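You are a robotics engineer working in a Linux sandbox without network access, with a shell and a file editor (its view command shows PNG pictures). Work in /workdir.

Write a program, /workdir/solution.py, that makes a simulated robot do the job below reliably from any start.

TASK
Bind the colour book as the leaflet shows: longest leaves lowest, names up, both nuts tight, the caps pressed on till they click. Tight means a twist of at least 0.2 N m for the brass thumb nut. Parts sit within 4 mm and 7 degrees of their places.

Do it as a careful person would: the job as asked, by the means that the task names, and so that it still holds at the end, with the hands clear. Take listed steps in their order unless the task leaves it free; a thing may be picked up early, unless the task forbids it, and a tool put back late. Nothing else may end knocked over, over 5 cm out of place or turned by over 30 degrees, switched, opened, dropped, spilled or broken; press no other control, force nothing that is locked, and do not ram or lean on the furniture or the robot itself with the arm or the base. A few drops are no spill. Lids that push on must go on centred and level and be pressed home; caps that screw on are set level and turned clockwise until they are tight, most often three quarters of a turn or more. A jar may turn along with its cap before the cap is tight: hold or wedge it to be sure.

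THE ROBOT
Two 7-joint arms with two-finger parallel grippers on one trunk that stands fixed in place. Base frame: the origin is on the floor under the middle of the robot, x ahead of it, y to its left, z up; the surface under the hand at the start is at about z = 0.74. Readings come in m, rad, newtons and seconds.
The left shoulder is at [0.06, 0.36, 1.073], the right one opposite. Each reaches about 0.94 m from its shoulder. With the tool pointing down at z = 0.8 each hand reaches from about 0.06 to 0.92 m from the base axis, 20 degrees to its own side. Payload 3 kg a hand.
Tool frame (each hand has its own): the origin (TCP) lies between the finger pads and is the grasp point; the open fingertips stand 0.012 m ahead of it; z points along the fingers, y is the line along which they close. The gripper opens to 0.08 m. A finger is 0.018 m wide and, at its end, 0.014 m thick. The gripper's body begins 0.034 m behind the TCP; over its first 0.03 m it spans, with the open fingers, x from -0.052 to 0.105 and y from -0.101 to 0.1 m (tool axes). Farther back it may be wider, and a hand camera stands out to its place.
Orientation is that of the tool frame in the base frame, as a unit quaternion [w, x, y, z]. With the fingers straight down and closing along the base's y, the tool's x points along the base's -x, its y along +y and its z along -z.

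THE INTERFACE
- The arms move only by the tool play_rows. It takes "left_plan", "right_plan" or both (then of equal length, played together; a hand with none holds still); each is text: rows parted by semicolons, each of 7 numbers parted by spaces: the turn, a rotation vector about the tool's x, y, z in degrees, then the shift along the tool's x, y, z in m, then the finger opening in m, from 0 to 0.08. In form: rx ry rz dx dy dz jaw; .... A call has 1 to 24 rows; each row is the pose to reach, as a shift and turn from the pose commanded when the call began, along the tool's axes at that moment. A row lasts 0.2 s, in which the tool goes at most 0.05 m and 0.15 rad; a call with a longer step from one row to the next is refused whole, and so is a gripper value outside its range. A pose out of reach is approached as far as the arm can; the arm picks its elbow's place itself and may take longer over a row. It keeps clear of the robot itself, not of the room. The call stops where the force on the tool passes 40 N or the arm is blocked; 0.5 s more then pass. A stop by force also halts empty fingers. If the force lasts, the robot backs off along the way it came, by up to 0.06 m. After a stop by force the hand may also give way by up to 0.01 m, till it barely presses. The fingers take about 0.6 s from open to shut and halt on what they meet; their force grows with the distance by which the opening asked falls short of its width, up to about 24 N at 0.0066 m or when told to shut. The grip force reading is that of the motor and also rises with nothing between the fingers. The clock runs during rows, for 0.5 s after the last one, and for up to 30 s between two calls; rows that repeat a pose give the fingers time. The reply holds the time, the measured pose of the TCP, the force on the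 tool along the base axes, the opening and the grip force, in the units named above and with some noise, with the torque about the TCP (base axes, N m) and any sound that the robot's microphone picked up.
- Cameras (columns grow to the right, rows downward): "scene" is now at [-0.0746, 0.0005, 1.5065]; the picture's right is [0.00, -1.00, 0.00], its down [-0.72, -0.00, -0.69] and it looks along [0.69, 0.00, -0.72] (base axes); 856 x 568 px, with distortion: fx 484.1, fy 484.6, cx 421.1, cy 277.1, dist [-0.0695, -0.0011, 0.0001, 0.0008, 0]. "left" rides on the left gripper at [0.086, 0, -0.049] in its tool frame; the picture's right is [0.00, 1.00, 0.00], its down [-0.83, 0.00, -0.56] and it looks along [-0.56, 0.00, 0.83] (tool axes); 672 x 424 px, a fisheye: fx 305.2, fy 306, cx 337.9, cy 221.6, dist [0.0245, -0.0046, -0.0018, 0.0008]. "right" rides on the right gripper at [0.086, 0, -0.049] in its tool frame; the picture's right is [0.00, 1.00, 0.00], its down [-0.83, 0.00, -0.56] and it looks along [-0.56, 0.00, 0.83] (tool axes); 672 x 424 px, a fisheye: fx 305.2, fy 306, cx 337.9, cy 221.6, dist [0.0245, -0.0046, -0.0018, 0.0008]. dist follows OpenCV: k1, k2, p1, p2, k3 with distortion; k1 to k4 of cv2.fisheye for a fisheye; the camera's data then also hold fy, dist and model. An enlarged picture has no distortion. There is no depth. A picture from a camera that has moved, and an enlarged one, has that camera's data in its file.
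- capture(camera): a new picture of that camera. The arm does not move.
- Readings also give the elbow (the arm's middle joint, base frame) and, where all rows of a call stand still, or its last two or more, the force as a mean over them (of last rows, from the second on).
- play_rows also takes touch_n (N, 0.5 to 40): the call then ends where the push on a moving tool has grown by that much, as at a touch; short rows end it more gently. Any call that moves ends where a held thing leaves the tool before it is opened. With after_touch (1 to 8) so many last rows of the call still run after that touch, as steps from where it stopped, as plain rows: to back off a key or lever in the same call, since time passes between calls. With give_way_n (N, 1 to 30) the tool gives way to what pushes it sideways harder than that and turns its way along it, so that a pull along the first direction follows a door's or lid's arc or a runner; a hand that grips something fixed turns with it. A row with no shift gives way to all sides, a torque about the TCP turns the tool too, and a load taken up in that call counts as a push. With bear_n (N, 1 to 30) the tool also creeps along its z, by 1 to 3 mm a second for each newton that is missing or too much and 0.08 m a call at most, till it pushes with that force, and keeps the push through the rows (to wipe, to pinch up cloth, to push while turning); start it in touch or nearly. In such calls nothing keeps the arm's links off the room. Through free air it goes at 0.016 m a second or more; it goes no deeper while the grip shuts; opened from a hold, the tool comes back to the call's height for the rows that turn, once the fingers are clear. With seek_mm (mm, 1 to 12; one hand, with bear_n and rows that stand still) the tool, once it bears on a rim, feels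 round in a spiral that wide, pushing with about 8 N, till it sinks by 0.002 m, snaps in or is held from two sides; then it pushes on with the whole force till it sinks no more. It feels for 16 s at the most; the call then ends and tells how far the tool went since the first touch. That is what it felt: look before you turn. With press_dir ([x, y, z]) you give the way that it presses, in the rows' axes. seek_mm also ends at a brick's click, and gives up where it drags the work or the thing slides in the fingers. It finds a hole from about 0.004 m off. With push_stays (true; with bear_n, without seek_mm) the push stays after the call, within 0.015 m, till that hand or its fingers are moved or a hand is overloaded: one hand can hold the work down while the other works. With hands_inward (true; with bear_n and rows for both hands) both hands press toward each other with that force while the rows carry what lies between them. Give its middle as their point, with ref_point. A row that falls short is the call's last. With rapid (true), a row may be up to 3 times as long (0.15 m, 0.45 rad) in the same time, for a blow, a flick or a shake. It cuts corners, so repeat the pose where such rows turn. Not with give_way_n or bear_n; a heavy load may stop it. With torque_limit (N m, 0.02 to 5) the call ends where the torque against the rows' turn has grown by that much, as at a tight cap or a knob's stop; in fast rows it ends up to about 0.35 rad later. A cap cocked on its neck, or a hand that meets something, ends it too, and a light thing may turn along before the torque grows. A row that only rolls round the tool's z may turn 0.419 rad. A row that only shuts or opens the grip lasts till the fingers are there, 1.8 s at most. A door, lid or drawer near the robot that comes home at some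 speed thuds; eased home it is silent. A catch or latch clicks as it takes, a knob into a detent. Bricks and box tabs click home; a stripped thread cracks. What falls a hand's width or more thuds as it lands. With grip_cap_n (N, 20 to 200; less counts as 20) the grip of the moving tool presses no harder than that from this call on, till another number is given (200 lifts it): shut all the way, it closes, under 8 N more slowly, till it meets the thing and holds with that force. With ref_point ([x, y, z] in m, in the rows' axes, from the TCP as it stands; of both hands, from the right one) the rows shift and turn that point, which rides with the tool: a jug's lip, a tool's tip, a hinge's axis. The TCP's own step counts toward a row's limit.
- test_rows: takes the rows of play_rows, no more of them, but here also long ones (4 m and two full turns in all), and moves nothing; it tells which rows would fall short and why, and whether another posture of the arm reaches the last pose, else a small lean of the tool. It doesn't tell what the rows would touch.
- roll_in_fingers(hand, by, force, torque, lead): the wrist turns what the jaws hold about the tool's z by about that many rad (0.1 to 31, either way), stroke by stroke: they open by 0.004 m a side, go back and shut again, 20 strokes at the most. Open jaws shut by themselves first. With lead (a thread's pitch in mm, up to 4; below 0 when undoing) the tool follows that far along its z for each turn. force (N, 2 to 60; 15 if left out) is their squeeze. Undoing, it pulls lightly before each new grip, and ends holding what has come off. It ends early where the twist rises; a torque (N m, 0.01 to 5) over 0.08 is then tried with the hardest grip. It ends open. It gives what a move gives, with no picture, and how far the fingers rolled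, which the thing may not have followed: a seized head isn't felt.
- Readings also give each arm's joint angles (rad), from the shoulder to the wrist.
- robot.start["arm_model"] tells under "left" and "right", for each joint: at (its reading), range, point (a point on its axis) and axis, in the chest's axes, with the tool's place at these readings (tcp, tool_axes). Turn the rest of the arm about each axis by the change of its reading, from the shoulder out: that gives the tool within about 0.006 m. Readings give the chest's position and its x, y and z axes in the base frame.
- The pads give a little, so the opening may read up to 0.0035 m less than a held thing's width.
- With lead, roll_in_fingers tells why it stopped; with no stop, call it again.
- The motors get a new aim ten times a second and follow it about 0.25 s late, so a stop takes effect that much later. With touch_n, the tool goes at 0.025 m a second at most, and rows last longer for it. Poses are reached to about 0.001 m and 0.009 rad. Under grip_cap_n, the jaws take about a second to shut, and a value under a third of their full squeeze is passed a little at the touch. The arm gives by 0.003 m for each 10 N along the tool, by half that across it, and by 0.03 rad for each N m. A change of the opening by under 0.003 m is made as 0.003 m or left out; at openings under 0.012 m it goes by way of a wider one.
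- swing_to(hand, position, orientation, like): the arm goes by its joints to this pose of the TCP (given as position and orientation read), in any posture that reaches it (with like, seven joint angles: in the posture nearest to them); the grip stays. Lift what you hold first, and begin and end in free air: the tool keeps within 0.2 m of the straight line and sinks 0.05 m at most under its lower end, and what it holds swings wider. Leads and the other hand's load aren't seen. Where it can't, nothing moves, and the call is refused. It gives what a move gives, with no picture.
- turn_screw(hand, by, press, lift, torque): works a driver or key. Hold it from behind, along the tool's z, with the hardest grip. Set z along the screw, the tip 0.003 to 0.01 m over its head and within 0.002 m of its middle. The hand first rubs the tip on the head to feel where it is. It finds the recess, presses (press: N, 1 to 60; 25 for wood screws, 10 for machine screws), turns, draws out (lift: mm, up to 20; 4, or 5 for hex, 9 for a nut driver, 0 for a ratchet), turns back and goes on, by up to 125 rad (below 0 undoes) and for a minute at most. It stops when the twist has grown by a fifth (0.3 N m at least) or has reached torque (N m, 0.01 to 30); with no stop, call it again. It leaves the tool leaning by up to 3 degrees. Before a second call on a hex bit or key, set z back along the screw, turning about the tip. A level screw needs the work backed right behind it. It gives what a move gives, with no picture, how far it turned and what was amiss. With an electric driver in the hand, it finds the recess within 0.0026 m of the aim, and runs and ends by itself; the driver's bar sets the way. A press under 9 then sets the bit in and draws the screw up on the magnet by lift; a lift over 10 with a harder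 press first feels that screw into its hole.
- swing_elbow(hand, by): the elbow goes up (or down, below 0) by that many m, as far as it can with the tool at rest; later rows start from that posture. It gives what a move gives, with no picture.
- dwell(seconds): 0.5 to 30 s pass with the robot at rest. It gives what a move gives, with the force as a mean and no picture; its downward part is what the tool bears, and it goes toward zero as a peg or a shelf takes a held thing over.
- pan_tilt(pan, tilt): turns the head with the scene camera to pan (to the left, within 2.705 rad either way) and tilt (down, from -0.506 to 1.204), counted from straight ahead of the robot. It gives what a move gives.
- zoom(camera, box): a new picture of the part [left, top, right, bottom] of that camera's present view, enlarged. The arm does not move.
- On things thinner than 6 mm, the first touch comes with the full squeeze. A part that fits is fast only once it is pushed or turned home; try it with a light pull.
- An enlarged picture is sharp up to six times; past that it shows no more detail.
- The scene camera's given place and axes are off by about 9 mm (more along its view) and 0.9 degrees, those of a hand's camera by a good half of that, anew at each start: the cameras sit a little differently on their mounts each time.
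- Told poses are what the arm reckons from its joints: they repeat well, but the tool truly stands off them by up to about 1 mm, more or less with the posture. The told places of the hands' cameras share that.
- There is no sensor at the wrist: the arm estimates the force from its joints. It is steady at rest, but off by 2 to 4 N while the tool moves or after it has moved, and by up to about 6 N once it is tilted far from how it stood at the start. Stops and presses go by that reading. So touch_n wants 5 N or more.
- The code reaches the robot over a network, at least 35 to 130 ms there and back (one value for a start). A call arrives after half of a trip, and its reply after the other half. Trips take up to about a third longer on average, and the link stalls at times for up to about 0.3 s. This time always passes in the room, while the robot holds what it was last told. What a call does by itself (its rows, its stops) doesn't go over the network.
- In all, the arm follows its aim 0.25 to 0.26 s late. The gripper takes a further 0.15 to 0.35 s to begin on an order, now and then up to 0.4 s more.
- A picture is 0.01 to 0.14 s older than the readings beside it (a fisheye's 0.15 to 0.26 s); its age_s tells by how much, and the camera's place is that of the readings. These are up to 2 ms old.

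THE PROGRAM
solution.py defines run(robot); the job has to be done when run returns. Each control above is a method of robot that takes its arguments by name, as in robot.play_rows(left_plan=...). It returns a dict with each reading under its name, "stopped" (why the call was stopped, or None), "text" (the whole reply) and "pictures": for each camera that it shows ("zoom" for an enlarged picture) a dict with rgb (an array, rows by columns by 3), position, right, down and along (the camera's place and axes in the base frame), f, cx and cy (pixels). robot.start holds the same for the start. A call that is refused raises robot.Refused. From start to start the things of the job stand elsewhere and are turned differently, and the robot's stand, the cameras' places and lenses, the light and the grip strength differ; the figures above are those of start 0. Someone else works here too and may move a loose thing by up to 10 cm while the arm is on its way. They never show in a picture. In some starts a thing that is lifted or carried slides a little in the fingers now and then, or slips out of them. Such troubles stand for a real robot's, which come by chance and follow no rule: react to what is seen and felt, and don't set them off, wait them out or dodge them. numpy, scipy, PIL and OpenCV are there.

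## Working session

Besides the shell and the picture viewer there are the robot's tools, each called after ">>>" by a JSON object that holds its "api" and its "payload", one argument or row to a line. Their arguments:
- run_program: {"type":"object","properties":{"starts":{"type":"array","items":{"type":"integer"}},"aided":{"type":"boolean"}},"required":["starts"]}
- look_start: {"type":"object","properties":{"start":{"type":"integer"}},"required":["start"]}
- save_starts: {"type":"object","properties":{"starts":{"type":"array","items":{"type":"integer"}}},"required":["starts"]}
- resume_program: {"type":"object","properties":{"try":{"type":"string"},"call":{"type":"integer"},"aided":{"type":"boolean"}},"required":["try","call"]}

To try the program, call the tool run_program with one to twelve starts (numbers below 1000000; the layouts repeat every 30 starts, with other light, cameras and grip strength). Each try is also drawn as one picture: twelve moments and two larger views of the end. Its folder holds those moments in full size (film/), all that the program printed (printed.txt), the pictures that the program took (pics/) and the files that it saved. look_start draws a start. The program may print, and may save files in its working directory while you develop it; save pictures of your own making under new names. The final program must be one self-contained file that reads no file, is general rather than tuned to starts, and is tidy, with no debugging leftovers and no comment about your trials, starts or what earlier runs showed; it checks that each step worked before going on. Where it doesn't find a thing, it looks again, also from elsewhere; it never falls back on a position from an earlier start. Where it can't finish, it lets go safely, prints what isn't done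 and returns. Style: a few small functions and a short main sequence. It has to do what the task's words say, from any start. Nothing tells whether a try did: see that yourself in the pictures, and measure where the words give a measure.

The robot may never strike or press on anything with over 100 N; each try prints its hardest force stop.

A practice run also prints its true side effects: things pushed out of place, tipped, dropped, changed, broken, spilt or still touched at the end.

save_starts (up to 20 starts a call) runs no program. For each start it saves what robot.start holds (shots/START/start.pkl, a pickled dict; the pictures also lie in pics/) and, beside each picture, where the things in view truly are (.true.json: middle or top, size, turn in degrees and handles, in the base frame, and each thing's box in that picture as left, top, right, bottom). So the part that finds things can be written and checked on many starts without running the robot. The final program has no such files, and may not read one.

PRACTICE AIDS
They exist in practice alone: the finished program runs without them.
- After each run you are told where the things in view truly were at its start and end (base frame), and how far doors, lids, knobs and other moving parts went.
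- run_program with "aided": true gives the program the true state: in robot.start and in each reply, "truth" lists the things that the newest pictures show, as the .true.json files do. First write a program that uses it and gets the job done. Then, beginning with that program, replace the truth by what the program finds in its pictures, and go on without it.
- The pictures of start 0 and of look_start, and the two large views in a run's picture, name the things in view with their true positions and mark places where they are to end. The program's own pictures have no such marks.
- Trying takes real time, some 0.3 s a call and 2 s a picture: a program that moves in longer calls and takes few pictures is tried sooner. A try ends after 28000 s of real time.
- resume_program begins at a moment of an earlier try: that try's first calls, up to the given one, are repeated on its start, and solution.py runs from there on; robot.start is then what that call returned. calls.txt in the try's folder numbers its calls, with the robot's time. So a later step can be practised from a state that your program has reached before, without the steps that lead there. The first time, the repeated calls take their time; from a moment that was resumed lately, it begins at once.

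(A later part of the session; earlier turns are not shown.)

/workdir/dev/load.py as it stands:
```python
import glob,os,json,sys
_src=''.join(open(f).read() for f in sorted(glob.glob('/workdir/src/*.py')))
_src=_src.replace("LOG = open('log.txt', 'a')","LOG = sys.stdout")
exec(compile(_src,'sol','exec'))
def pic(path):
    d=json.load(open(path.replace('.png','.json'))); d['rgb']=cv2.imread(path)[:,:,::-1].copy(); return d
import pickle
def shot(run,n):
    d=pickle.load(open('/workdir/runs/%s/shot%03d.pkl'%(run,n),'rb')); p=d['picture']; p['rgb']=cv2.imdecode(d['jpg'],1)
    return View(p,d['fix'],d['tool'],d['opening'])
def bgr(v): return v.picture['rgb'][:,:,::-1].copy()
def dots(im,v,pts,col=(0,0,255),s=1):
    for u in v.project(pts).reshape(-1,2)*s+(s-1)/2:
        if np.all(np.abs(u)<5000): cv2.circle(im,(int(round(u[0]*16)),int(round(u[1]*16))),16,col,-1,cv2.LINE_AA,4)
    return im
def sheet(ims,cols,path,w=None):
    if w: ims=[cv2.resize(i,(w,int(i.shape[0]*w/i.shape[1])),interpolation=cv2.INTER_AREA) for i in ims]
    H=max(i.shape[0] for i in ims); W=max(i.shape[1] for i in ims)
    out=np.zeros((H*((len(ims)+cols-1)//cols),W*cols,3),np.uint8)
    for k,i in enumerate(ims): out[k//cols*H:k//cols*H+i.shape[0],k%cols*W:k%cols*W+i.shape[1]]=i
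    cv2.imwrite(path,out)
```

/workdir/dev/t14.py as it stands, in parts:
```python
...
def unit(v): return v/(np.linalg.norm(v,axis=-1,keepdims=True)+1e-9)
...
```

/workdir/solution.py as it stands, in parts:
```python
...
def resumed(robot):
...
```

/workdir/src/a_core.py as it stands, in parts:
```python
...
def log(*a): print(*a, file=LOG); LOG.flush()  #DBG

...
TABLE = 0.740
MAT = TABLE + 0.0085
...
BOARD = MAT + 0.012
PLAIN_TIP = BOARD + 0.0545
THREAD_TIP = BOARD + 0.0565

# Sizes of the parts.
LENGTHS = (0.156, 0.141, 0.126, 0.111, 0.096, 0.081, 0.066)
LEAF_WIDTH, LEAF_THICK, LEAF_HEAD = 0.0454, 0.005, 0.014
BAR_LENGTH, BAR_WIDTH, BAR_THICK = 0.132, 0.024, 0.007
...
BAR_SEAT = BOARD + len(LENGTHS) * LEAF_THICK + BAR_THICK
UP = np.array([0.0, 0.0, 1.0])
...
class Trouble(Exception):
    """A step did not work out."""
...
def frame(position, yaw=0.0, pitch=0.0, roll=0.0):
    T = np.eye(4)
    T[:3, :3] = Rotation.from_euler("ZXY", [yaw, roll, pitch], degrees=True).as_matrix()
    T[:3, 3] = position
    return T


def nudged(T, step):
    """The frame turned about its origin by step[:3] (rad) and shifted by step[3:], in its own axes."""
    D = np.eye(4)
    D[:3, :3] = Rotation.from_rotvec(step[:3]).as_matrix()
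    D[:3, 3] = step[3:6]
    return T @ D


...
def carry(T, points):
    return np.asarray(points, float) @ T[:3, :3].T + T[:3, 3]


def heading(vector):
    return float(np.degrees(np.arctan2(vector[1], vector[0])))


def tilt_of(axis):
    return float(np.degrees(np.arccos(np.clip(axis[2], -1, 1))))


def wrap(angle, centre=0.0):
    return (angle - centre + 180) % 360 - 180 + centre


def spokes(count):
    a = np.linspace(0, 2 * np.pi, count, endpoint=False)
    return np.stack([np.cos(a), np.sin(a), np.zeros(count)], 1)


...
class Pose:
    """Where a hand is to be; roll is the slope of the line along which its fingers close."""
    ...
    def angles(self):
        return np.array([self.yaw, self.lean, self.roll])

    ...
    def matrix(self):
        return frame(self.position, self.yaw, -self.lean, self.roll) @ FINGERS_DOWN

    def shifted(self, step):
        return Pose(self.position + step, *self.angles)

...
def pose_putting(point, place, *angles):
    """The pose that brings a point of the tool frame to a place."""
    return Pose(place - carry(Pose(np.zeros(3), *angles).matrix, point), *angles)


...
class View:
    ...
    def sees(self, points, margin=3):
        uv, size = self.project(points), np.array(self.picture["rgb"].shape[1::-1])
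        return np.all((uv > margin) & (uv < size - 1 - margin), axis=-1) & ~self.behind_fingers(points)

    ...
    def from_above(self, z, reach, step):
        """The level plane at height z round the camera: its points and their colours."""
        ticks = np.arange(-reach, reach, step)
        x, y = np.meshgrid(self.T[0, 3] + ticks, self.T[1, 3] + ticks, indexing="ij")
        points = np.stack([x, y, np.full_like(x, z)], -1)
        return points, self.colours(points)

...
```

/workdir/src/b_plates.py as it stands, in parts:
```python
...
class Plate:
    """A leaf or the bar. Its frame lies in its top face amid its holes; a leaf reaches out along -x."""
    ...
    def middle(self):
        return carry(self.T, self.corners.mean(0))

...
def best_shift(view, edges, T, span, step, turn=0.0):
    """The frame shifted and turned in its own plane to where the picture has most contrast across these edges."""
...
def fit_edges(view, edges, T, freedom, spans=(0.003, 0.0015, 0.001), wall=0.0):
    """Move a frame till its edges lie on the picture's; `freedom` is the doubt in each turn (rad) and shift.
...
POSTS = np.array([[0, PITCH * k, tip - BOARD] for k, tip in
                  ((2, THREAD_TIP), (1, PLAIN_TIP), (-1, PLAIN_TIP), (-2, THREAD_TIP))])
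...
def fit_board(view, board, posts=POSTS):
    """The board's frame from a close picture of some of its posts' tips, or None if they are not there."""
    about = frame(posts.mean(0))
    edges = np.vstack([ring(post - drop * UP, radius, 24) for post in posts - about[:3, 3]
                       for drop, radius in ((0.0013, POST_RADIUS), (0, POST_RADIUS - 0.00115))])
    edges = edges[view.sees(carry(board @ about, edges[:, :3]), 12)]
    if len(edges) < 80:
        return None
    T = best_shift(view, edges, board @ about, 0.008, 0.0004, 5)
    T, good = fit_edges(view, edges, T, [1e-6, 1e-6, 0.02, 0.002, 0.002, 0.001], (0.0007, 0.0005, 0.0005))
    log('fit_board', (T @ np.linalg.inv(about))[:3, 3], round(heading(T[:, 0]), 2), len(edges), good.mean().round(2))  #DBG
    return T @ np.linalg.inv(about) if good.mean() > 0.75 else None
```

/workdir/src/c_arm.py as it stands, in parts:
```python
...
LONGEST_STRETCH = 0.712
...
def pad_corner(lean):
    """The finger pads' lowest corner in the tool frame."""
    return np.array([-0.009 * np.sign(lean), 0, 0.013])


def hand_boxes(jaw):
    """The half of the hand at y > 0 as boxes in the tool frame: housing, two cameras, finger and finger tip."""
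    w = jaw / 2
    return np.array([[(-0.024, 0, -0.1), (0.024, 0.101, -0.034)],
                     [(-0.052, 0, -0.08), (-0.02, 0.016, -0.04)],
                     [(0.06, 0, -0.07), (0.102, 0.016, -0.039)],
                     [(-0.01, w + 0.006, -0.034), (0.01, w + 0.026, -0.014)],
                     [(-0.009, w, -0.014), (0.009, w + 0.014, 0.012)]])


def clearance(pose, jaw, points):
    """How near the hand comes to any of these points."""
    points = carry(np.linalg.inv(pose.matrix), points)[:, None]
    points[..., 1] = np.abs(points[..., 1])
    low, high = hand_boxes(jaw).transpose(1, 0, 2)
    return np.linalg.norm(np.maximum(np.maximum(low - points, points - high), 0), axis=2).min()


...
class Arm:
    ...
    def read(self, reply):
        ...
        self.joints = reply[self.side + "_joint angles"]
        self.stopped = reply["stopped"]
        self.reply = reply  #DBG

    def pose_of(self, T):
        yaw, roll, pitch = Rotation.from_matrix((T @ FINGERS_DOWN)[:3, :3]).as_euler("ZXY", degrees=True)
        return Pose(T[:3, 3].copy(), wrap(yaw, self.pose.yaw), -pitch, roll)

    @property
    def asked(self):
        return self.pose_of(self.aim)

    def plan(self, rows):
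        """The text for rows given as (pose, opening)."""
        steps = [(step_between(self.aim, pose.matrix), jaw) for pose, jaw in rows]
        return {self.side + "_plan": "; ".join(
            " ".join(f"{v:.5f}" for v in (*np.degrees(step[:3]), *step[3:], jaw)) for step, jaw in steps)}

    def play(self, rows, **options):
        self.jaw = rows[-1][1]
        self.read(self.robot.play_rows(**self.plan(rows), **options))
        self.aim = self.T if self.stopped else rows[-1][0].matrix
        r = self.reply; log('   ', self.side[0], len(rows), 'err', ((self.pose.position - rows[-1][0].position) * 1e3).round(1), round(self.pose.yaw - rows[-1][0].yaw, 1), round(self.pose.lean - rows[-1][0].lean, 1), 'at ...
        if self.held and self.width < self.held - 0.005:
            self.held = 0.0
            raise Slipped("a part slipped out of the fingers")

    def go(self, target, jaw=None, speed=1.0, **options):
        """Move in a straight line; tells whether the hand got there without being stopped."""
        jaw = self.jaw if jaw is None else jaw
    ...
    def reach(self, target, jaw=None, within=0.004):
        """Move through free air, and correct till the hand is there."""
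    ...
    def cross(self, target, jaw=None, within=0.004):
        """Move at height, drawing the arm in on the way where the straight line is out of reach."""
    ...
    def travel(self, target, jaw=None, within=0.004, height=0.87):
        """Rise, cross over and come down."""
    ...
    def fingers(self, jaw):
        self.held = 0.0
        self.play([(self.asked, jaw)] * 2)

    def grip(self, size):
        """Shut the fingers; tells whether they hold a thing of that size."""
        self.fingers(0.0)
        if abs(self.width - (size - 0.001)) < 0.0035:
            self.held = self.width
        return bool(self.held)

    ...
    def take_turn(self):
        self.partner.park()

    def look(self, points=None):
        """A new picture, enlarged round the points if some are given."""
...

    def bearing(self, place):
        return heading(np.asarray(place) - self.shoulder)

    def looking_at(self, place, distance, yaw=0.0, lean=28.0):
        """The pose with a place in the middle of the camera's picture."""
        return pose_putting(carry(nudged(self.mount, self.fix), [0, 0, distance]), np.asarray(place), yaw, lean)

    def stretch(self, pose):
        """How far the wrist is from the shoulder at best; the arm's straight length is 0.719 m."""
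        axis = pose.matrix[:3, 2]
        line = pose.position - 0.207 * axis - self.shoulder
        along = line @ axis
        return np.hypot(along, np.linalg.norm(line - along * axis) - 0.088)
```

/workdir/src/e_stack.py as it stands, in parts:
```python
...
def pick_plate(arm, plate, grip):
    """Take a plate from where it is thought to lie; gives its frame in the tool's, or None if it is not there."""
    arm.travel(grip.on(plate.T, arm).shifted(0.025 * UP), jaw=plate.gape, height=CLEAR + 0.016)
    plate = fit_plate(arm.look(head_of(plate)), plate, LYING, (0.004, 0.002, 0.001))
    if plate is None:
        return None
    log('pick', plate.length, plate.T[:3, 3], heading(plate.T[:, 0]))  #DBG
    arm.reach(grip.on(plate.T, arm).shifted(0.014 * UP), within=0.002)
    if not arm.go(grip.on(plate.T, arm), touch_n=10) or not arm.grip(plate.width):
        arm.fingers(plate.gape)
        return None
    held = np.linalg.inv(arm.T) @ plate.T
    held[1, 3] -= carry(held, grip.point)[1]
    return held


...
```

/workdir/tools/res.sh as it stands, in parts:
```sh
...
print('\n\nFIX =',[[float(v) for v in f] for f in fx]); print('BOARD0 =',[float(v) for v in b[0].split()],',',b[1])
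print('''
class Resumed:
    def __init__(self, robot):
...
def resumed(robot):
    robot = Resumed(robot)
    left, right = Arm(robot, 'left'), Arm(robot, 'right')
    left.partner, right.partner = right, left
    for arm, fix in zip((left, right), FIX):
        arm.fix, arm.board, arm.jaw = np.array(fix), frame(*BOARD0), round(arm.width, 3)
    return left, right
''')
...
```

```bash
cd /workdir && cp -r src /tmp/src_backup_1 && cat > src/f_small.py <<'E'


# ---------------------------------------------------------------- finding the nuts and caps

def brassiness(colours):
    orange, yellow = colours[..., 0] - colours[..., 1], colours[..., 1] - colours[..., 2]
    glare = np.maximum(colours[..., 0] - np.log(212), 0)
    return cv2.GaussianBlur(np.minimum(yellow - orange, yellow + 3 * orange - 0.3) + 3 * glare, (0, 0), 0.8)


def darkness(colours):
    return cv2.GaussianBlur(-colours.max(-1), (0, 0), 0.8)


@dataclass(frozen=True)
class Kind:
    """A round part. Its rims are (radius, height over the grip's middle, way their face looks); the first two
    bound the wall that is gripped. Its middle lies at one point of the tool to mount it, at another to turn it."""
    name: str
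    rims: tuple
    likeness: object
    mount_point: tuple
    turn_point: tuple

    @property
    def radius(self):
        return self.rims[0][0]

    def depth(self, axes):
        """How far the part reaches below its middle when its axis points this way."""
        axes = np.asarray(axes).T
        return np.max([radius * np.hypot(axes[0], axes[1]) - height * axes[2] for radius, height, _ in self.rims], 0)


NUT = Kind("nut", ((0.0127, 0.005, 1), (0.0127, -0.005, -1), (0.0075, -0.010, -1), (0.0036, 0.005, 1), (0.0036, -0.010, -1)),
           brassiness, (-0.004, 0, 0.008), (0, 0, 0.008))
CAP = Kind("cap", ((0.0071, 0.0045, 1), (0.0071, -0.0075, -1), (0.004, 0.0075, 1), (0.0033, -0.0075, -1)),
           darkness, (-0.007, 0, 0.0118), (0, 0, 0.0095))


@dataclass(eq=False)
class Part:
    """A nut or cap, with its axis towards its top, and a picture of the ground round it."""
    kind: Kind
    middle: np.ndarray
    axis: np.ndarray
    ground: View = None

    @property
    def is_upright(self):
        return tilt_of(self.axis) < 15

    @property
    def hull(self):
        across = Rotation.align_vectors([self.axis], [UP])[0].apply(spokes(12))
        return np.vstack([self.middle + radius * across + height * self.axis for radius, height, _ in self.kind.rims])

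    def moved(self, T):
        return Part(self.kind, carry(T, self.middle), T[:3, :3] @ self.axis)


class EdgeMap:
    """How clear an edge a picture has at each spot round a place, for each of eight directions."""
    STEP, HALF = 0.00025, 128

    def __init__(self, view, place):
        self.eye, self.range = view.T[:3, 3], np.linalg.norm(place - view.T[:3, 3])
        self.facing = Rotation.align_vectors([place - self.eye], [UP])[0].as_matrix()
        ticks = np.arange(-self.HALF, self.HALF) * self.STEP
        points = place + np.stack(np.broadcast_arrays(ticks[:, None], ticks, 0.0), -1) @ self.facing.T
        du, dv = np.gradient(cv2.GaussianBlur(view.colours(points), (0, 0), 0.8), axis=(0, 1))
        slopes = np.array([np.linalg.norm(du * c + dv * s, axis=2) for c, s, _ in spokes(16)[:8]])
        self.sharp = np.tanh(np.maximum(slopes - 0.7 * np.roll(slopes, 4, 0), 0) / 0.06) * view.sees(points)
        self.soft = self.sharp

    def soften(self, blur):
        size = blur / self.STEP
        widened = ndimage.maximum_filter(self.sharp, (1, int(size) | 1, int(size) | 1))
        self.soft = ndimage.gaussian_filter(widened, (0, size / 2, size / 2))

    def cells(self, points):
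        X = (points - self.eye) @ self.facing
        return X[..., :2] / X[..., 2:] * self.range / self.STEP + self.HALF

    def support(self, points, tangents):
        cells = self.cells(points)
        run = self.cells(points + 1e-4 * tangents) - cells
        direction = np.round(np.arctan2(-run[..., 0], run[..., 1]) / np.pi * 8).astype(int) % 8
        cells = np.clip(np.round(cells).astype(int), 0, 2 * self.HALF - 1)
        return self.soft[direction, cells[..., 0], cells[..., 1]]


def contours(kind, middles, axes, eye):
    """For many poses of a part: points on its rims and flanks, their tangents, and whether the eye sees them."""
    sight = unit(eye - middles)
    facing, aside = (axes * sight).sum(1)[:, None], unit(np.cross(axes, sight))
    middles, axes, aside, ahead = (v[:, None] for v in (middles, axes, aside, np.cross(aside, axes)))
    pieces = []
    for k, (radius, height, face) in enumerate(kind.rims):
        c, s = spokes(int(8 + 1200 * radius)).T[:2, :, None]
        seen = (face * facing > 0.15) | ((s.T > 0.05) & (k < 2) & (face * facing > -0.9))
        pieces.append((middles + height * axes + radius * (c * aside + s * ahead), c * ahead - s * aside, seen))
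    heights = np.linspace(kind.rims[0][1], kind.rims[1][1], 7)[1:-1, None]
    for side in (-kind.radius, kind.radius):
        pieces.append((middles + heights * axes + side * aside, axes + 0 * heights, np.abs(facing + 0 * heights.T) < 0.9))
    return [np.hstack(column) for column in zip(*pieces)]


def fit_part(views, kind, middles, axes, fixed=np.zeros(3)):
    """Improve many guesses by chance steps, none along `fixed`; gives the best part and how well it matches."""
    maps, chance = [EdgeMap(view, middles.mean(0)) for view in views], np.random.default_rng(0)

    def match(middles, axes):
        shares = []
        for edges in maps:
            points, tangents, seen = contours(kind, middles, axes, edges.eye)
            shares.append((edges.support(points, tangents) * seen).sum(1) / (seen.sum(1) + 10))
        return np.mean(shares, axis=0)

    for blur, kept in ((1.5, 200), (1.1, 120), (0.8, 60), (0.6, 30), (0.4, 15), (0.3, 8), (0.3, 4)):
        for edges in maps:
            edges.soften(blur / 1000)
        best = np.argsort(-match(middles, axes))[:kept]
        shifts, turns = chance.normal(0, 0.0006 * blur, (2, len(best), max(20, 1200 // kept), 3))
        shifts[:, 0] = turns[:, 0] = 0
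        middles = middles[best, None] + shifts - (shifts @ fixed)[..., None] * fixed
        axes = unit(axes[best, None] + turns / kind.radius)
        scores = match(middles.reshape(-1, 3), axes.reshape(-1, 3)).reshape(len(best), -1)
        middles, axes = (v[np.arange(len(best)), scores.argmax(1)] for v in (middles, axes))
    best = scores.max(1).argmax()
    log('fit_part', kind.name, middles[best], 'tilt %.0f to %.0f score %.2f' % (tilt_of(axes[best]), heading(axes[best]), scores.max()))  #DBG
    return Part(kind, middles[best], axes[best], views[0]), scores.max()


def seen_near(view, part, fixed=None, least=0.4):
    """The part as one picture shows it close to where it is thought to be, or None.

    One picture leaves one direction open; unless another is given, that is the line of sight."""
    fixed = unit(part.middle - view.T[:3, 3] if fixed is None else fixed)
    shifts = np.random.default_rng(0).normal(0, 0.002, (600, 3))
    middles = part.middle + shifts - np.outer(shifts @ fixed, fixed)
    seen, score = fit_part([view], part.kind, middles, np.tile(part.axis, (600, 1)), fixed)
    return seen if score > least else None


def around(place, reach):
    return place + reach * np.vstack([np.eye(3), -np.eye(3)])


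def examine(arm, kind, place):
    """Look at a place from above and from two sides; gives the part that rests there, or None."""
    views = []
    for turn, lean, distance in ((0, 30, 0.16), (120, -15, 0.18), (240, -15, 0.18)):
        pose = arm.looking_at(place, distance, arm.bearing(place) + turn * arm.outward, lean)
        arm.travel(arm.within_reach(pose), jaw=0.04, height=0.845)
        views.append(arm.look(around(place, 0.042)))
    chance, count = np.random.default_rng(0), 9000
    axes = unit(chance.normal(size=(count, 3)))
    axes[::6], axes[1::12] = UP, -UP
    middles = place + chance.uniform(-0.009, 0.009, (count, 3))
    middles[:, 2] = chance.choice([TABLE, MAT], count) + 0.001 + kind.depth(axes)
    part, score = fit_part(views, kind, middles, axes)
    return part if score > 0.47 else None


def blobs(view, kind):
    """Places where a spot of this kind's size and colour stands out, with how clearly it does."""
    points, colours = view.from_above(MAT + 0.004, 0.2, 0.001)
    likeness = kind.likeness(colours)
    disc = cv2.getStructuringElement(cv2.MORPH_ELLIPSE, (9, 9))
    core = cv2.GaussianBlur(likeness, (0, 0), 4) if kind is NUT else cv2.erode(likeness, disc)
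    offsets = np.round(spokes(12)[:, :2] * (kind.radius + 0.0075) * 1000).astype(int)
    strength = np.sort([core - np.roll(likeness, k, (0, 1)) for k in offsets], axis=0)[2] * view.sees(points)
    tops = (strength == ndimage.maximum_filter(strength, 15)) & (strength > 0.25)
    return list(zip(points[tops], strength[tops]))


def likely_places(views, kind):
    """Where parts of a kind may lie, the likeliest first: a spot counts for more if two views agree on it."""
    found = sorted((blob for view in views for blob in blobs(view, kind)), key=lambda blob: -blob[1])
    ranked = []
    for place, _ in found:
        if all(np.linalg.norm(place - other) > 0.015 for _, other in ranked):
            alike = [(strength, other) for other, strength in found if np.linalg.norm(place - other) < 0.015]
            ranked.append((sum(strength for strength, _ in alike[:2]), np.mean([other for _, other in alike], axis=0)))
    ranked.sort(key=lambda item: -item[0])
    log('likely', kind.name, *['%.2f(%.3f,%.3f)' % (s, *p[:2]) for s, p in ranked[:7]])  #DBG
    return [place for score, place in ranked if score > 0.4]


def find_parts(bench, wanted):
    """Look over the table, one stretch after another, till as many loose parts are found as `wanted` lists."""
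    found = []
    for arm, sides in ((bench.right, (0.25, 0.43)), (bench.right, (0.10, 0.34, 0.52)), (bench.left, (0.12, 0.32))):
        arm.take_turn()
        views = []
        for k, side in enumerate(sides):
            for back in (0.17, -0.03)[::(-1) ** k]:
                place = arm.board[:3, 3] + [-back, side * arm.outward, MAT - BOARD]
                arm.travel(arm.within_reach(arm.looking_at(place, 0.23)), jaw=0.08)
                views.append(arm.look())
        for kind in (NUT, CAP):
            places = [place for place in likely_places(views, kind) if place[0] < arm.board[0, 3] + LEAFLET]
            for place in places[:5]:
                known = [part.middle for part in found if part.kind is kind]
                if len(known) < wanted.count(kind) and all(np.linalg.norm(place - p) > 0.018 for p in known):
                    part = examine(arm, kind, place)
                    found += [part] if part and all(np.linalg.norm(part.middle - p) > 0.01 for p in known) else []
        if len(found) == len(wanted):
            break
    return found
E
cat > src/g_mount.py <<'E'


# ---------------------------------------------------------------- bringing nuts and caps to their posts

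MOUNTING_LEANS = (25, 33, 42)
TURNING_LEANS = (-25, -20, -15, -8, 0, 10, 20, 30, 36, 42, 47)


def book_points(board):
    """Points in the stacked book, its nuts and its board."""
    x, y = np.meshgrid(np.linspace(-0.152, 0.026, 23), np.linspace(-0.075, 0.075, 21))
    leaves = sum(x > LEAF_HEAD - length - 0.004 for length in LENGTHS) * LEAF_THICK
    z = (leaves + 0.028 * (np.abs(x) < 0.016)) * (np.abs(y) < 0.068) * (x < 0.02)
    return carry(board, np.vstack([np.stack([x, y, share * z], -1).reshape(-1, 3) for share in (0.5, 1)]))


def leaflet_points(board):
    y, z = np.meshgrid(np.arange(-0.32, 0.1, 0.02), np.arange(0, 0.2, 0.02))
    return board[:3, 3] + np.stack([LEAFLET + 0.55 * z, y, z + TABLE - BOARD], -1).reshape(-1, 3)


def rest_points(leaves):
    """Points along the two rests on which each leaf lay."""
    return np.vstack([carry(leaf.T, [x, y, -LEAF_THICK]) for leaf in leaves for y in np.linspace(-0.015, 0.015, 5)
                      for x in (LEAF_HEAD - 0.032, LEAF_HEAD - leaf.length + 0.012)])


def hindrance(arm, pose, jaw, obstacles):
    """By how much a pose is out of reach, too low for the hand's cameras, or too near to things."""
    corners = np.array([(box[i, 0], 0, box[1, 2]) for box in hand_boxes(jaw)[:3] for i in (0, 1)])
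    return max(0, arm.stretch(pose) - LONGEST_STRETCH, MAT + 0.003 - carry(pose.matrix, corners)[:, 2].min(),
               0.005 - clearance(pose, jaw, obstacles))


def ground_heights(part, points):
    """How high the ground is under points near a part: the tray's where the picture shows wood, else the table's."""
    colours = part.ground.colours(points[None] * [1, 1, 0] + MAT * UP)[0]
    wood = colours[:, 0] - colours[:, 2] > 0.25
    return np.maximum(np.where(wood, MAT, TABLE), part.middle[2] - part.kind.depth(part.axis) - 0.001)


def holds_on(arm, part):
    """Poses that take a part by its wall or its ends with the finger tips just over the ground."""
    kind, bearing = part.kind, arm.bearing(part.middle)
    soles = np.array([(x, side * (kind.radius + y), 0.013) for x in (-0.01, 0, 0.01)
                      for side in (-1, 1) for y in (0.004, 0.012, 0.02)])
    ways = [(kind.turn_point, lean) for lean in TURNING_LEANS]
    ways += [(kind.mount_point, lean) for lean in MOUNTING_LEANS if part.is_upright]
    for (point, lean), turn in itertools.product(ways, range(0, 360, 15)):
        yaw = wrap(heading(part.axis) + turn, bearing + 140 * arm.outward)
        if -15 < (yaw - bearing) * arm.outward < 275:
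            pose = pose_putting(point, part.middle, yaw, lean)
            tips = carry(pose.matrix, soles)
            yield pose.shifted(max(0, (ground_heights(part, tips) - tips[:, 2]).max() + 0.001) * UP), point


def righting_lean(held):
    """The lean at which a held part stands most nearly upright, and the tilt that it has then."""
    return min(((lean, tilt_of(Pose(np.zeros(3), 0, lean).matrix[:3, :3] @ held.axis)) for lean in TURNING_LEANS),
               key=lambda item: item[1])


def mounting_yaw(arm, point, post, lean):
    """The least yaw at which the arm gets a point of its tool over a post, or None."""
    tip = carry(arm.board, post) + 0.007 * UP
    for yaw in np.linspace(heading(arm.board[:, 0]), arm.bearing(tip), 4):
        if arm.stretch(pose_putting(point, tip, yaw, lean)) < LONGEST_STRETCH:
            return yaw
    return None


@dataclass
class Hold:
    """A way to take a part, and the yaw at which it then goes on its post; None if it has to be set down first."""
    cost: float
    arm: Arm
    part: Part
    pose: Pose
    yaw: float


def choose_hold(bench, kind, post, failed):
    """The best way to take one of the loose parts of a kind: straight to its post, or else to stand it up."""
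    holds = []
    for arm, part in itertools.product(bench.arms, (part for part in bench.loose if part.kind is kind)):
        obstacles = bench.obstacles(but=part)
        for pose, point in holds_on(arm, part):
            held = part.moved(np.linalg.inv(pose.matrix))
            yaw = mounting_yaw(arm, point, post, pose.lean) if point == kind.mount_point else None
            skew = np.degrees(np.arcsin(abs(held.axis[1])))
            cost = 30 * (yaw is None) + righting_lean(held)[1] * (yaw is None) + 4 * min(skew, 90 - skew)
            cost += 20000 * hindrance(arm, pose, 2 * kind.radius + 0.014, obstacles)
            cost += 2000 * np.linalg.norm(held.middle - point) + 40000 * max(held.middle[2] - 0.0125, 0)
            cost += 0.05 * abs(pose.lean) + 0.02 * abs(pose.yaw - arm.bearing(part.middle) - 30 * arm.outward)
            cost += 50 * sum(arm is hold.arm and abs(pose.yaw - hold.pose.yaw) < 20 and
                             np.linalg.norm(part.middle - hold.part.middle) < 0.005 for hold in failed)
            holds.append(Hold(cost, arm, part, pose, yaw))
    if not holds:
        raise Trouble(f"no loose {kind.name} is to be seen")
    hold = min(holds, key=lambda hold: hold.cost)  #DBG
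    log('hold', hold.arm.side, kind.name, hold.part.middle, round(hold.cost, 1), hold.pose.angles.round(), hold.yaw, carry(np.linalg.inv(hold.pose.matrix), hold.part.middle))  #DBG
    return min(holds, key=lambda hold: hold.cost)


def pick_part(hold):
    """Look once more, then take the part; gives it in the tool's frame."""
    arm, part, gape = hold.arm, hold.part, 2 * hold.part.kind.radius + 0.014
    arm.take_turn()
    arm.travel(hold.pose.shifted(0.03 * UP), jaw=gape)
    sight = (part.middle - arm.eye) * [1, 1, 0]
    seen = seen_near(arm.look(around(part.middle, 0.026)), part, UP)
    if seen is None or np.linalg.norm(seen.middle - part.middle) > 0.005:
        raise Trouble(f"a {part.kind.name} is no longer where it was")
    pose = hold.pose.shifted(seen.middle - part.middle)
    arm.reach(pose.shifted(0.018 * UP), within=0.002)
    if not arm.go(pose, speed=0.25, touch_n=8) or not arm.grip(0.012, 2 * part.kind.radius + 0.004):
        arm.fingers(gape)
        raise Trouble(f"a {part.kind.name} is not to be gripped")
    held = Part(part.kind, seen.middle, UP if part.is_upright else part.axis).moved(np.linalg.inv(arm.T))
    held.middle[1] = 0
    arm.reach(arm.asked.shifted(0.03 * UP))
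    return held


def set_down(bench, arm, held):
    """Stand a held part on a free spot of the tray, as upright as the wrist allows; gives the spot."""
    spot, lean, obstacles = bench.free_spot(), righting_lean(held)[0], bench.obstacles()
    poses = []
    for turn in (90, 270, 60, 120, 240, 30, 150, 210):
        pose = pose_putting(held.middle, spot, arm.bearing(spot) + turn * arm.outward, lean)
        lowest = min(held.moved(pose.matrix).hull[:, 2].min(), carry(pose.matrix, pad_corner(lean))[2])
        poses.append(pose.shifted((MAT + 0.001 - lowest) * UP))
    pose = min(poses, key=lambda pose: hindrance(arm, pose, arm.width + 0.012, obstacles))
    log('set down', spot, pose.angles, hindrance(arm, pose, arm.width + 0.012, obstacles))  #DBG
    arm.travel(pose.shifted(0.012 * UP), within=0.002)
    arm.go(pose, speed=0.08, touch_n=7)
    arm.fingers(arm.width + 0.012)
    arm.reach(arm.asked.shifted(0.03 * UP))
    return spot


def posts_beside(post, kind):
    """The posts that are bare when a part of this kind goes on one of them."""
    return POSTS[POSTS[:, 1] * post[1] > 0] if kind is NUT else post[None]


def slip_over(arm, held, post, yaw):
    """Measure a held part and its post in one picture, and let it go on the post's tip; tells whether it did."""
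    kind, lean = held.kind, arm.asked.lean

    def over(back, height):
        place = carry(arm.board, post + [-back, 0, height + kind.depth(UP)])
        return pose_putting(held.middle, place, yaw, lean)

    arm.travel(over(0.026, 0.012))
    guess, posts = held.moved(arm.T), posts_beside(post, kind)
    view = arm.look(np.vstack([around(guess.middle, 0.02), *(around(tip, 0.012) for tip in carry(arm.board, posts))]))
    seen, board = seen_near(view, guess, least=0.25), fit_board(view, arm.board, posts)
    log('   in hand', seen and (seen.middle - guess.middle) * 1e3)  #DBG
    if seen is None or board is None or not seen.is_upright or np.linalg.norm(seen.middle - guess.middle) > 0.002:
        return False
    arm.note_board(board)
    held = seen.moved(np.linalg.inv(arm.T))
    arm.reach(over(0, 0.005), within=0.0012)
    arm.go(over(0, -0.0035), speed=0.04, touch_n=7)
    log('   sunk', (over(0, 0).position - arm.pose.position) * 1e3); arm.look(around(arm.pose.position, 0.03))  #DBG
    if arm.pose.position[2] > over(0, -0.0015).position[2]:
        arm.reach(over(0, 0.012))
        return False
    arm.fingers(arm.width + 0.008)
    arm.reach(arm.asked.shifted(0.02 * UP))
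    return True


def height_on_post(arm, kind, post):
    """How high the underside of a part on a post is over the bar, or None if no such part is there."""
    tip = carry(arm.board, post)
    pose = arm.looking_at(tip + [-0.02, 0, 0], 0.12, heading(arm.board[:, 0]), 28)
    arm.travel(arm.within_reach(pose), jaw=0.06, height=0.845)
    view = arm.look(around(tip, 0.045))
    guess = Part(kind, tip * [1, 1, 0] + (BAR_SEAT + 0.004 + kind.depth(UP)) * UP, UP)
    seen = seen_near(view, guess, (tip - arm.eye) * [1, 1, 0])
    log('   on post', seen and (seen.middle - guess.middle + 0.004 * UP) * 1e3)  #DBG
    if seen is None or not seen.is_upright or np.linalg.norm((seen.middle - tip)[:2]) > 0.003:
        return None
    return seen.middle[2] - kind.depth(UP) - BAR_SEAT


def put_on_post(bench, kind, post):
    """Take a loose part of this kind to a post, by way of a free spot where it lies awkwardly; gives the arm."""
    failed = []
    for _ in range(10):
        if not any(part.kind is kind for part in bench.loose):
            bench.loose = find_parts(bench, bench.wanted)
        hold = choose_hold(bench, kind, post, failed)
        arm = hold.arm
        bench.loose.remove(hold.part)
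        held = pick_part(hold)
        if hold.yaw is not None and slip_over(arm, held, post, hold.yaw):
            if height_on_post(arm, kind, post) is not None:
                bench.wanted.remove(kind)
                return arm
            bench.loose = []
        else:
            part = examine(arm, kind, set_down(bench, arm, held) + 0.008 * UP)
            bench.loose = bench.loose + [part] if part else []
    raise Trouble(f"no {kind.name} goes on its post")


# ---------------------------------------------------------------- tightening and pressing home

TORQUE = 0.4


def hold_book(arm, post):
    """Press on the stack's tail with shut fingers, across from a post and leaning away from it."""
    spot = carry(arm.board, [LEAF_HEAD - LENGTHS[0] + 0.006, 0.042 * arm.outward, LEAF_THICK])
    pose = pose_putting(pad_corner(-22), spot, heading(spot - carry(arm.board, post)), -22)
    arm.take_turn()
    arm.travel(pose.shifted(0.014 * UP), jaw=0.0)
    if arm.go(pose.shifted(-0.006 * UP), speed=0.1, touch_n=6):
        raise Trouble("the book is not under the holding hand")
    arm.go(arm.asked.shifted(-0.007 * UP), speed=0.1)


def stroke_for(arm, post):
    """The two poses between which the hand can turn a nut: in reach, and with the fingers off the next post."""
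    strokes = []
    for lean in (0, -10, -20, -30, -40, -48):
        poses = []
        for turn in range(42, 139, 4):
            pose = pose_putting([0, 0, 0.005], carry(arm.board, post), heading(arm.board[:, 0]) + turn * arm.outward, lean)
            pose = pose.shifted((BAR_SEAT + 0.003 - carry(pose.matrix, pad_corner(lean))[2]) * UP)
            poses += [pose] if arm.stretch(pose) < LONGEST_STRETCH else []
        strokes.append(sorted(poses, key=lambda pose: -pose.yaw))
    return max(strokes, key=len)


def tighten(arm, post):
    """Screw a nut down stroke by stroke, while the other hand holds the book, till the torque stops the hand twice."""
    hold_book(arm.partner, post)
    arm.travel(arm.within_reach(arm.looking_at(carry(arm.board, post) + [0.03, 0, 0], 0.12, 90 * arm.outward, 20)), jaw=0.036)
    view = arm.look(around(carry(arm.board, post * [1, 0.3, 1]), 0.055))
    log('   board', fit_board(view, arm.board, POSTS[1:3]))  #DBG
    stroke = stroke_for(arm, post)
    log('stroke', stroke[0].angles, stroke[-1].angles)  #DBG
    arm.travel(stroke[0].shifted(0.025 * UP), height=0.845, within=0.0015)
    if not arm.go(stroke[0], speed=0.2, touch_n=8):
        raise Trouble("the fingers do not get round a nut")
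    stops = 0
    for _ in range(int(9 * 360 / (stroke[0].yaw - stroke[-1].yaw - 7))):
        back = [pose for pose in stroke[::2][::-1] if pose.yaw > arm.asked.yaw]
        arm.play([(arm.asked, 0.034)] + [(pose, 0.034) for pose in back] + [(stroke[0], 0.034), (stroke[0], 0.0)])
        arm.play([(pose, 0.0) for pose in stroke[::2] + stroke[-1:]], torque_limit=TORQUE)
        stops = stops + 1 if arm.stopped else 0
        if stops == 2:
            break
    arm.fingers(0.034)
    arm.reach(arm.asked.shifted(0.03 * UP))
    arm.partner.reach(arm.partner.asked.shifted(0.04 * UP))
    arm.take_turn()
    height_on_post(arm, NUT, post)
E
python3 - <<'P'
s=open('/workdir/src/a_core.py').read()
s=s.replace('''def spokes(count):''','''def unit(vectors):
    return vectors / (np.linalg.norm(vectors, axis=-1, keepdims=True) + 1e-9)


def spokes(count):''')
s=s.replace('''THREAD_TIP = BOARD + 0.0565
''','''THREAD_TIP = BOARD + 0.0565

# How far behind the posts the leaflet stands.
LEAFLET = 0.15
''')
open('/workdir/src/a_core.py','w').write(s)
s=open('/workdir/src/c_arm.py').read()
s=s.replace('''as boxes in the tool frame: housing, two cameras, finger and finger tip."""''','''as boxes in the tool frame: housing, two cameras, finger, finger tip and wrist."""''')
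s=s.replace('''[(-0.009, w, -0.014), (0.009, w + 0.014, 0.012)]])''','''[(-0.009, w, -0.014), (0.009, w + 0.014, 0.012)],
                     [(-0.05, 0, -0.25), (0.05, 0.05, -0.1)]])''')
s=s.replace('''    def grip(self, size):
        """Shut the fingers; tells whether they hold a thing of that size."""
        self.fingers(0.0)
        if abs(self.width - (size - 0.001)) < 0.0035:
''','''    def grip(self, least, most):
        """Shut the fingers; tells whether they hold a thing of about the expected size."""
        self.fingers(0.0)
        if least < self.width < most:
''')
s=s.replace('''    def bearing(self, place):''','''    @property
    def eye(self):
        return nudged(self.T @ self.mount, self.fix)[:3, 3]

    def note_board(self, board):
        self.board = self.partner.board = board

    def within_reach(self, pose):
        """The pose, drawn towards the shoulder as far as need be."""
        while self.stretch(pose) > LONGEST_STRETCH:
            pose = pose.shifted((self.shoulder - pose.position) * [0.01, 0.01, 0])
        return pose

    def bearing(self, place):''')
open('/workdir/src/c_arm.py','w').write(s)
s=open('/workdir/src/e_stack.py').read()
s=s.replace("not arm.grip(plate.width)","not arm.grip(plate.width - 0.0045, plate.width + 0.0025)")
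open('/workdir/src/e_stack.py','w').write(s)
s=open('/workdir/src/b_plates.py').read()
s=s.replace("if len(edges) < 80:","if len(edges) < 40 * min(len(posts), 2):")
s=s.replace("T = best_shift(view, edges, board @ about, 0.008, 0.0004, 5)\n    T, good = fit_edges(view, edges, T, [1e-6, 1e-6, 0.02, 0.002, 0.002, 0.001]","several = len(posts) > 1\n    T = best_shift(view, edges, board @ about, 0.008, 0.0004, 5 * several)\n    freedom = [1e-6, 1e-6, 0.02, 0.002, 0.002, 0.001] if several else [1e-6, 1e-6, 1e-6, 0.002, 0.002, 1e-6]\n    T, good = fit_edges(view, edges, T, freedom")
open('/workdir/src/b_plates.py','w').write(s)
P
cat > src/h_bench.py <<'E'


class Bench:
    """The two arms and what is known of the loose things on the table."""

    def __init__(self, robot):
        self.left, self.right = self.arms = Arm(robot, "left"), Arm(robot, "right")
        self.left.partner, self.right.partner = self.right, self.left
        self.leaves, self.loose, self.wanted = [], [], [NUT, NUT, CAP, CAP]

    def obstacles(self, but=None):
        return np.vstack([book_points(self.left.board), leaflet_points(self.left.board), rest_points(self.leaves),
                          *(part.hull for part in self.loose if part is not but)])

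    def free_spot(self):
        """Between the rests of a long leaf, where both arms reach best."""
        spots = [carry(leaf.T, [0.004 - leaf.length / 2, 0, 0]) * [1, 1, 0] + MAT * UP
                 for leaf in self.leaves if leaf.length >= LENGTHS[2]]
        spots = [spot for spot in spots if all(np.linalg.norm(spot - part.middle) > 0.05 for part in self.loose)]
        return min(spots, key=lambda spot: np.linalg.norm(spot - self.left.shoulder) / 2
                   + np.linalg.norm(spot - self.right.shoulder))
E
python3 - <<'P'
s=open('/workdir/tools/res.sh').read()
s=s.replace("print('''\nclass Resumed","""lv={}
for l,p,h in re.findall(r'\\n   (\\d+) \\[(.*?)\\] (\\S+) \\S+',L):
    p=[float(v) for v in p.split()]
    if int(l)!=132: lv.setdefault((int(l),round(p[1]*50)),(int(l)/1000,p,float(h)))
print('LEAVES =',list(lv.values()))
print('''
class Resumed""")
s=s.replace("""    left, right = Arm(robot, 'left'), Arm(robot, 'right')
    left.partner, right.partner = right, left
""","""    bench = Bench(robot); left, right = bench.arms
    bench.leaves = [Plate(l, frame(p, h)) for l, p, h in LEAVES]
""").replace("return left, right","return bench")
open('/workdir/tools/res.sh','w').write(s)
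P
cat > dev/m9.py <<'E'


def run(robot):
    bench = resumed(robot)
    log(len(bench.leaves))
    for post in POSTS[[3, 0]]:
        log('NUT', post)
        put_on_post(bench, NUT, post)
    log('CAP')
    put_on_post(bench, CAP, POSTS[2])
E
tools/res.sh 018_start4 dev/m9.py; grep -c . solution.py; grep '^LEAVES' solution.py | cut -c1-300
python3 - <<'P'
exec(open('/workdir/dev/load.py').read())
fixes=pickle.load(open('dev/fixes020.pkl','rb'))
for s in (1,2,4,5,10,11,12,13):
    run='020_start%d'%s; out=[]
    for nm,place,shots in pickle.load(open(f'runs/{run}/data.pkl','rb'))[:4]:
        vs=[shot(run,n) for n in shots]; v=max(vs,key=lambda v:-v.T[2,2])
        c=v.colours((place+.022*spokes(16))[None])[0]; out+=list(c[:,0]-c[:,2])
    print(s,np.percentile(out,[0,10,20,30,40,50,60,70,80,90,100]).round(2))
P
```

```text
1156
LEAVES = [(0.111, [0.7017, 0.0502, 0.7625], -0.3), (0.141, [0.7316, 0.1244, 0.7612], 0.1), (0.066, [0.6565, 0.198, 0.7626], 0.1), (0.156, [0.8445, 0.1979, 0.7611], -0.0), (0.096, [0.6866, 0.2723, 0.7613], 0.2), (0.126, [0.8445, 0.272, 0.7613], 0.2), (0.081, [0.8443, 0.124, 0.7616], 0.1), (0.141, [0.
1 [-0.01  0.    0.01  0.01  0.05  0.06  0.45  0.49  0.51  0.8   1.24]
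2 [-0.07 -0.06 -0.06 -0.05 -0.04 -0.04 -0.02  0.04  0.46  0.48  0.75]
4 [-0.12 -0.1  -0.09 -0.08 -0.04  0.44  0.45  0.49  0.61  0.71  1.25]
5 [0.02 0.03 0.03 0.03 0.03 0.04 0.05 0.08 0.1  0.14 1.01]
10 [0.08 0.09 0.38 0.57 0.58 0.59 0.6  0.62 0.72 0.9  0.98]
11 [-0.02 -0.01  0.01  0.02  0.03  0.04  0.07  0.14  0.73  0.89  1.04]
12 [-0.05 -0.04 -0.03 -0.03 -0.03 -0.02 -0.01  0.    0.02  0.05  0.47]
13 [0.1  0.13 0.15 0.16 0.21 0.3  0.67 0.68 0.69 0.88 1.  ]
```

```bash
cd /workdir; ls; wc -l src/*.py
```

```text
__pycache__
dev
pics
runs
shots
solution.py
src
start0
tools
  187 src/a_core.py
  245 src/b_plates.py
  215 src/c_arm.py
  133 src/d_survey.py
  134 src/e_stack.py
  211 src/f_small.py
  262 src/g_mount.py
   21 src/h_bench.py
 1408 total
```

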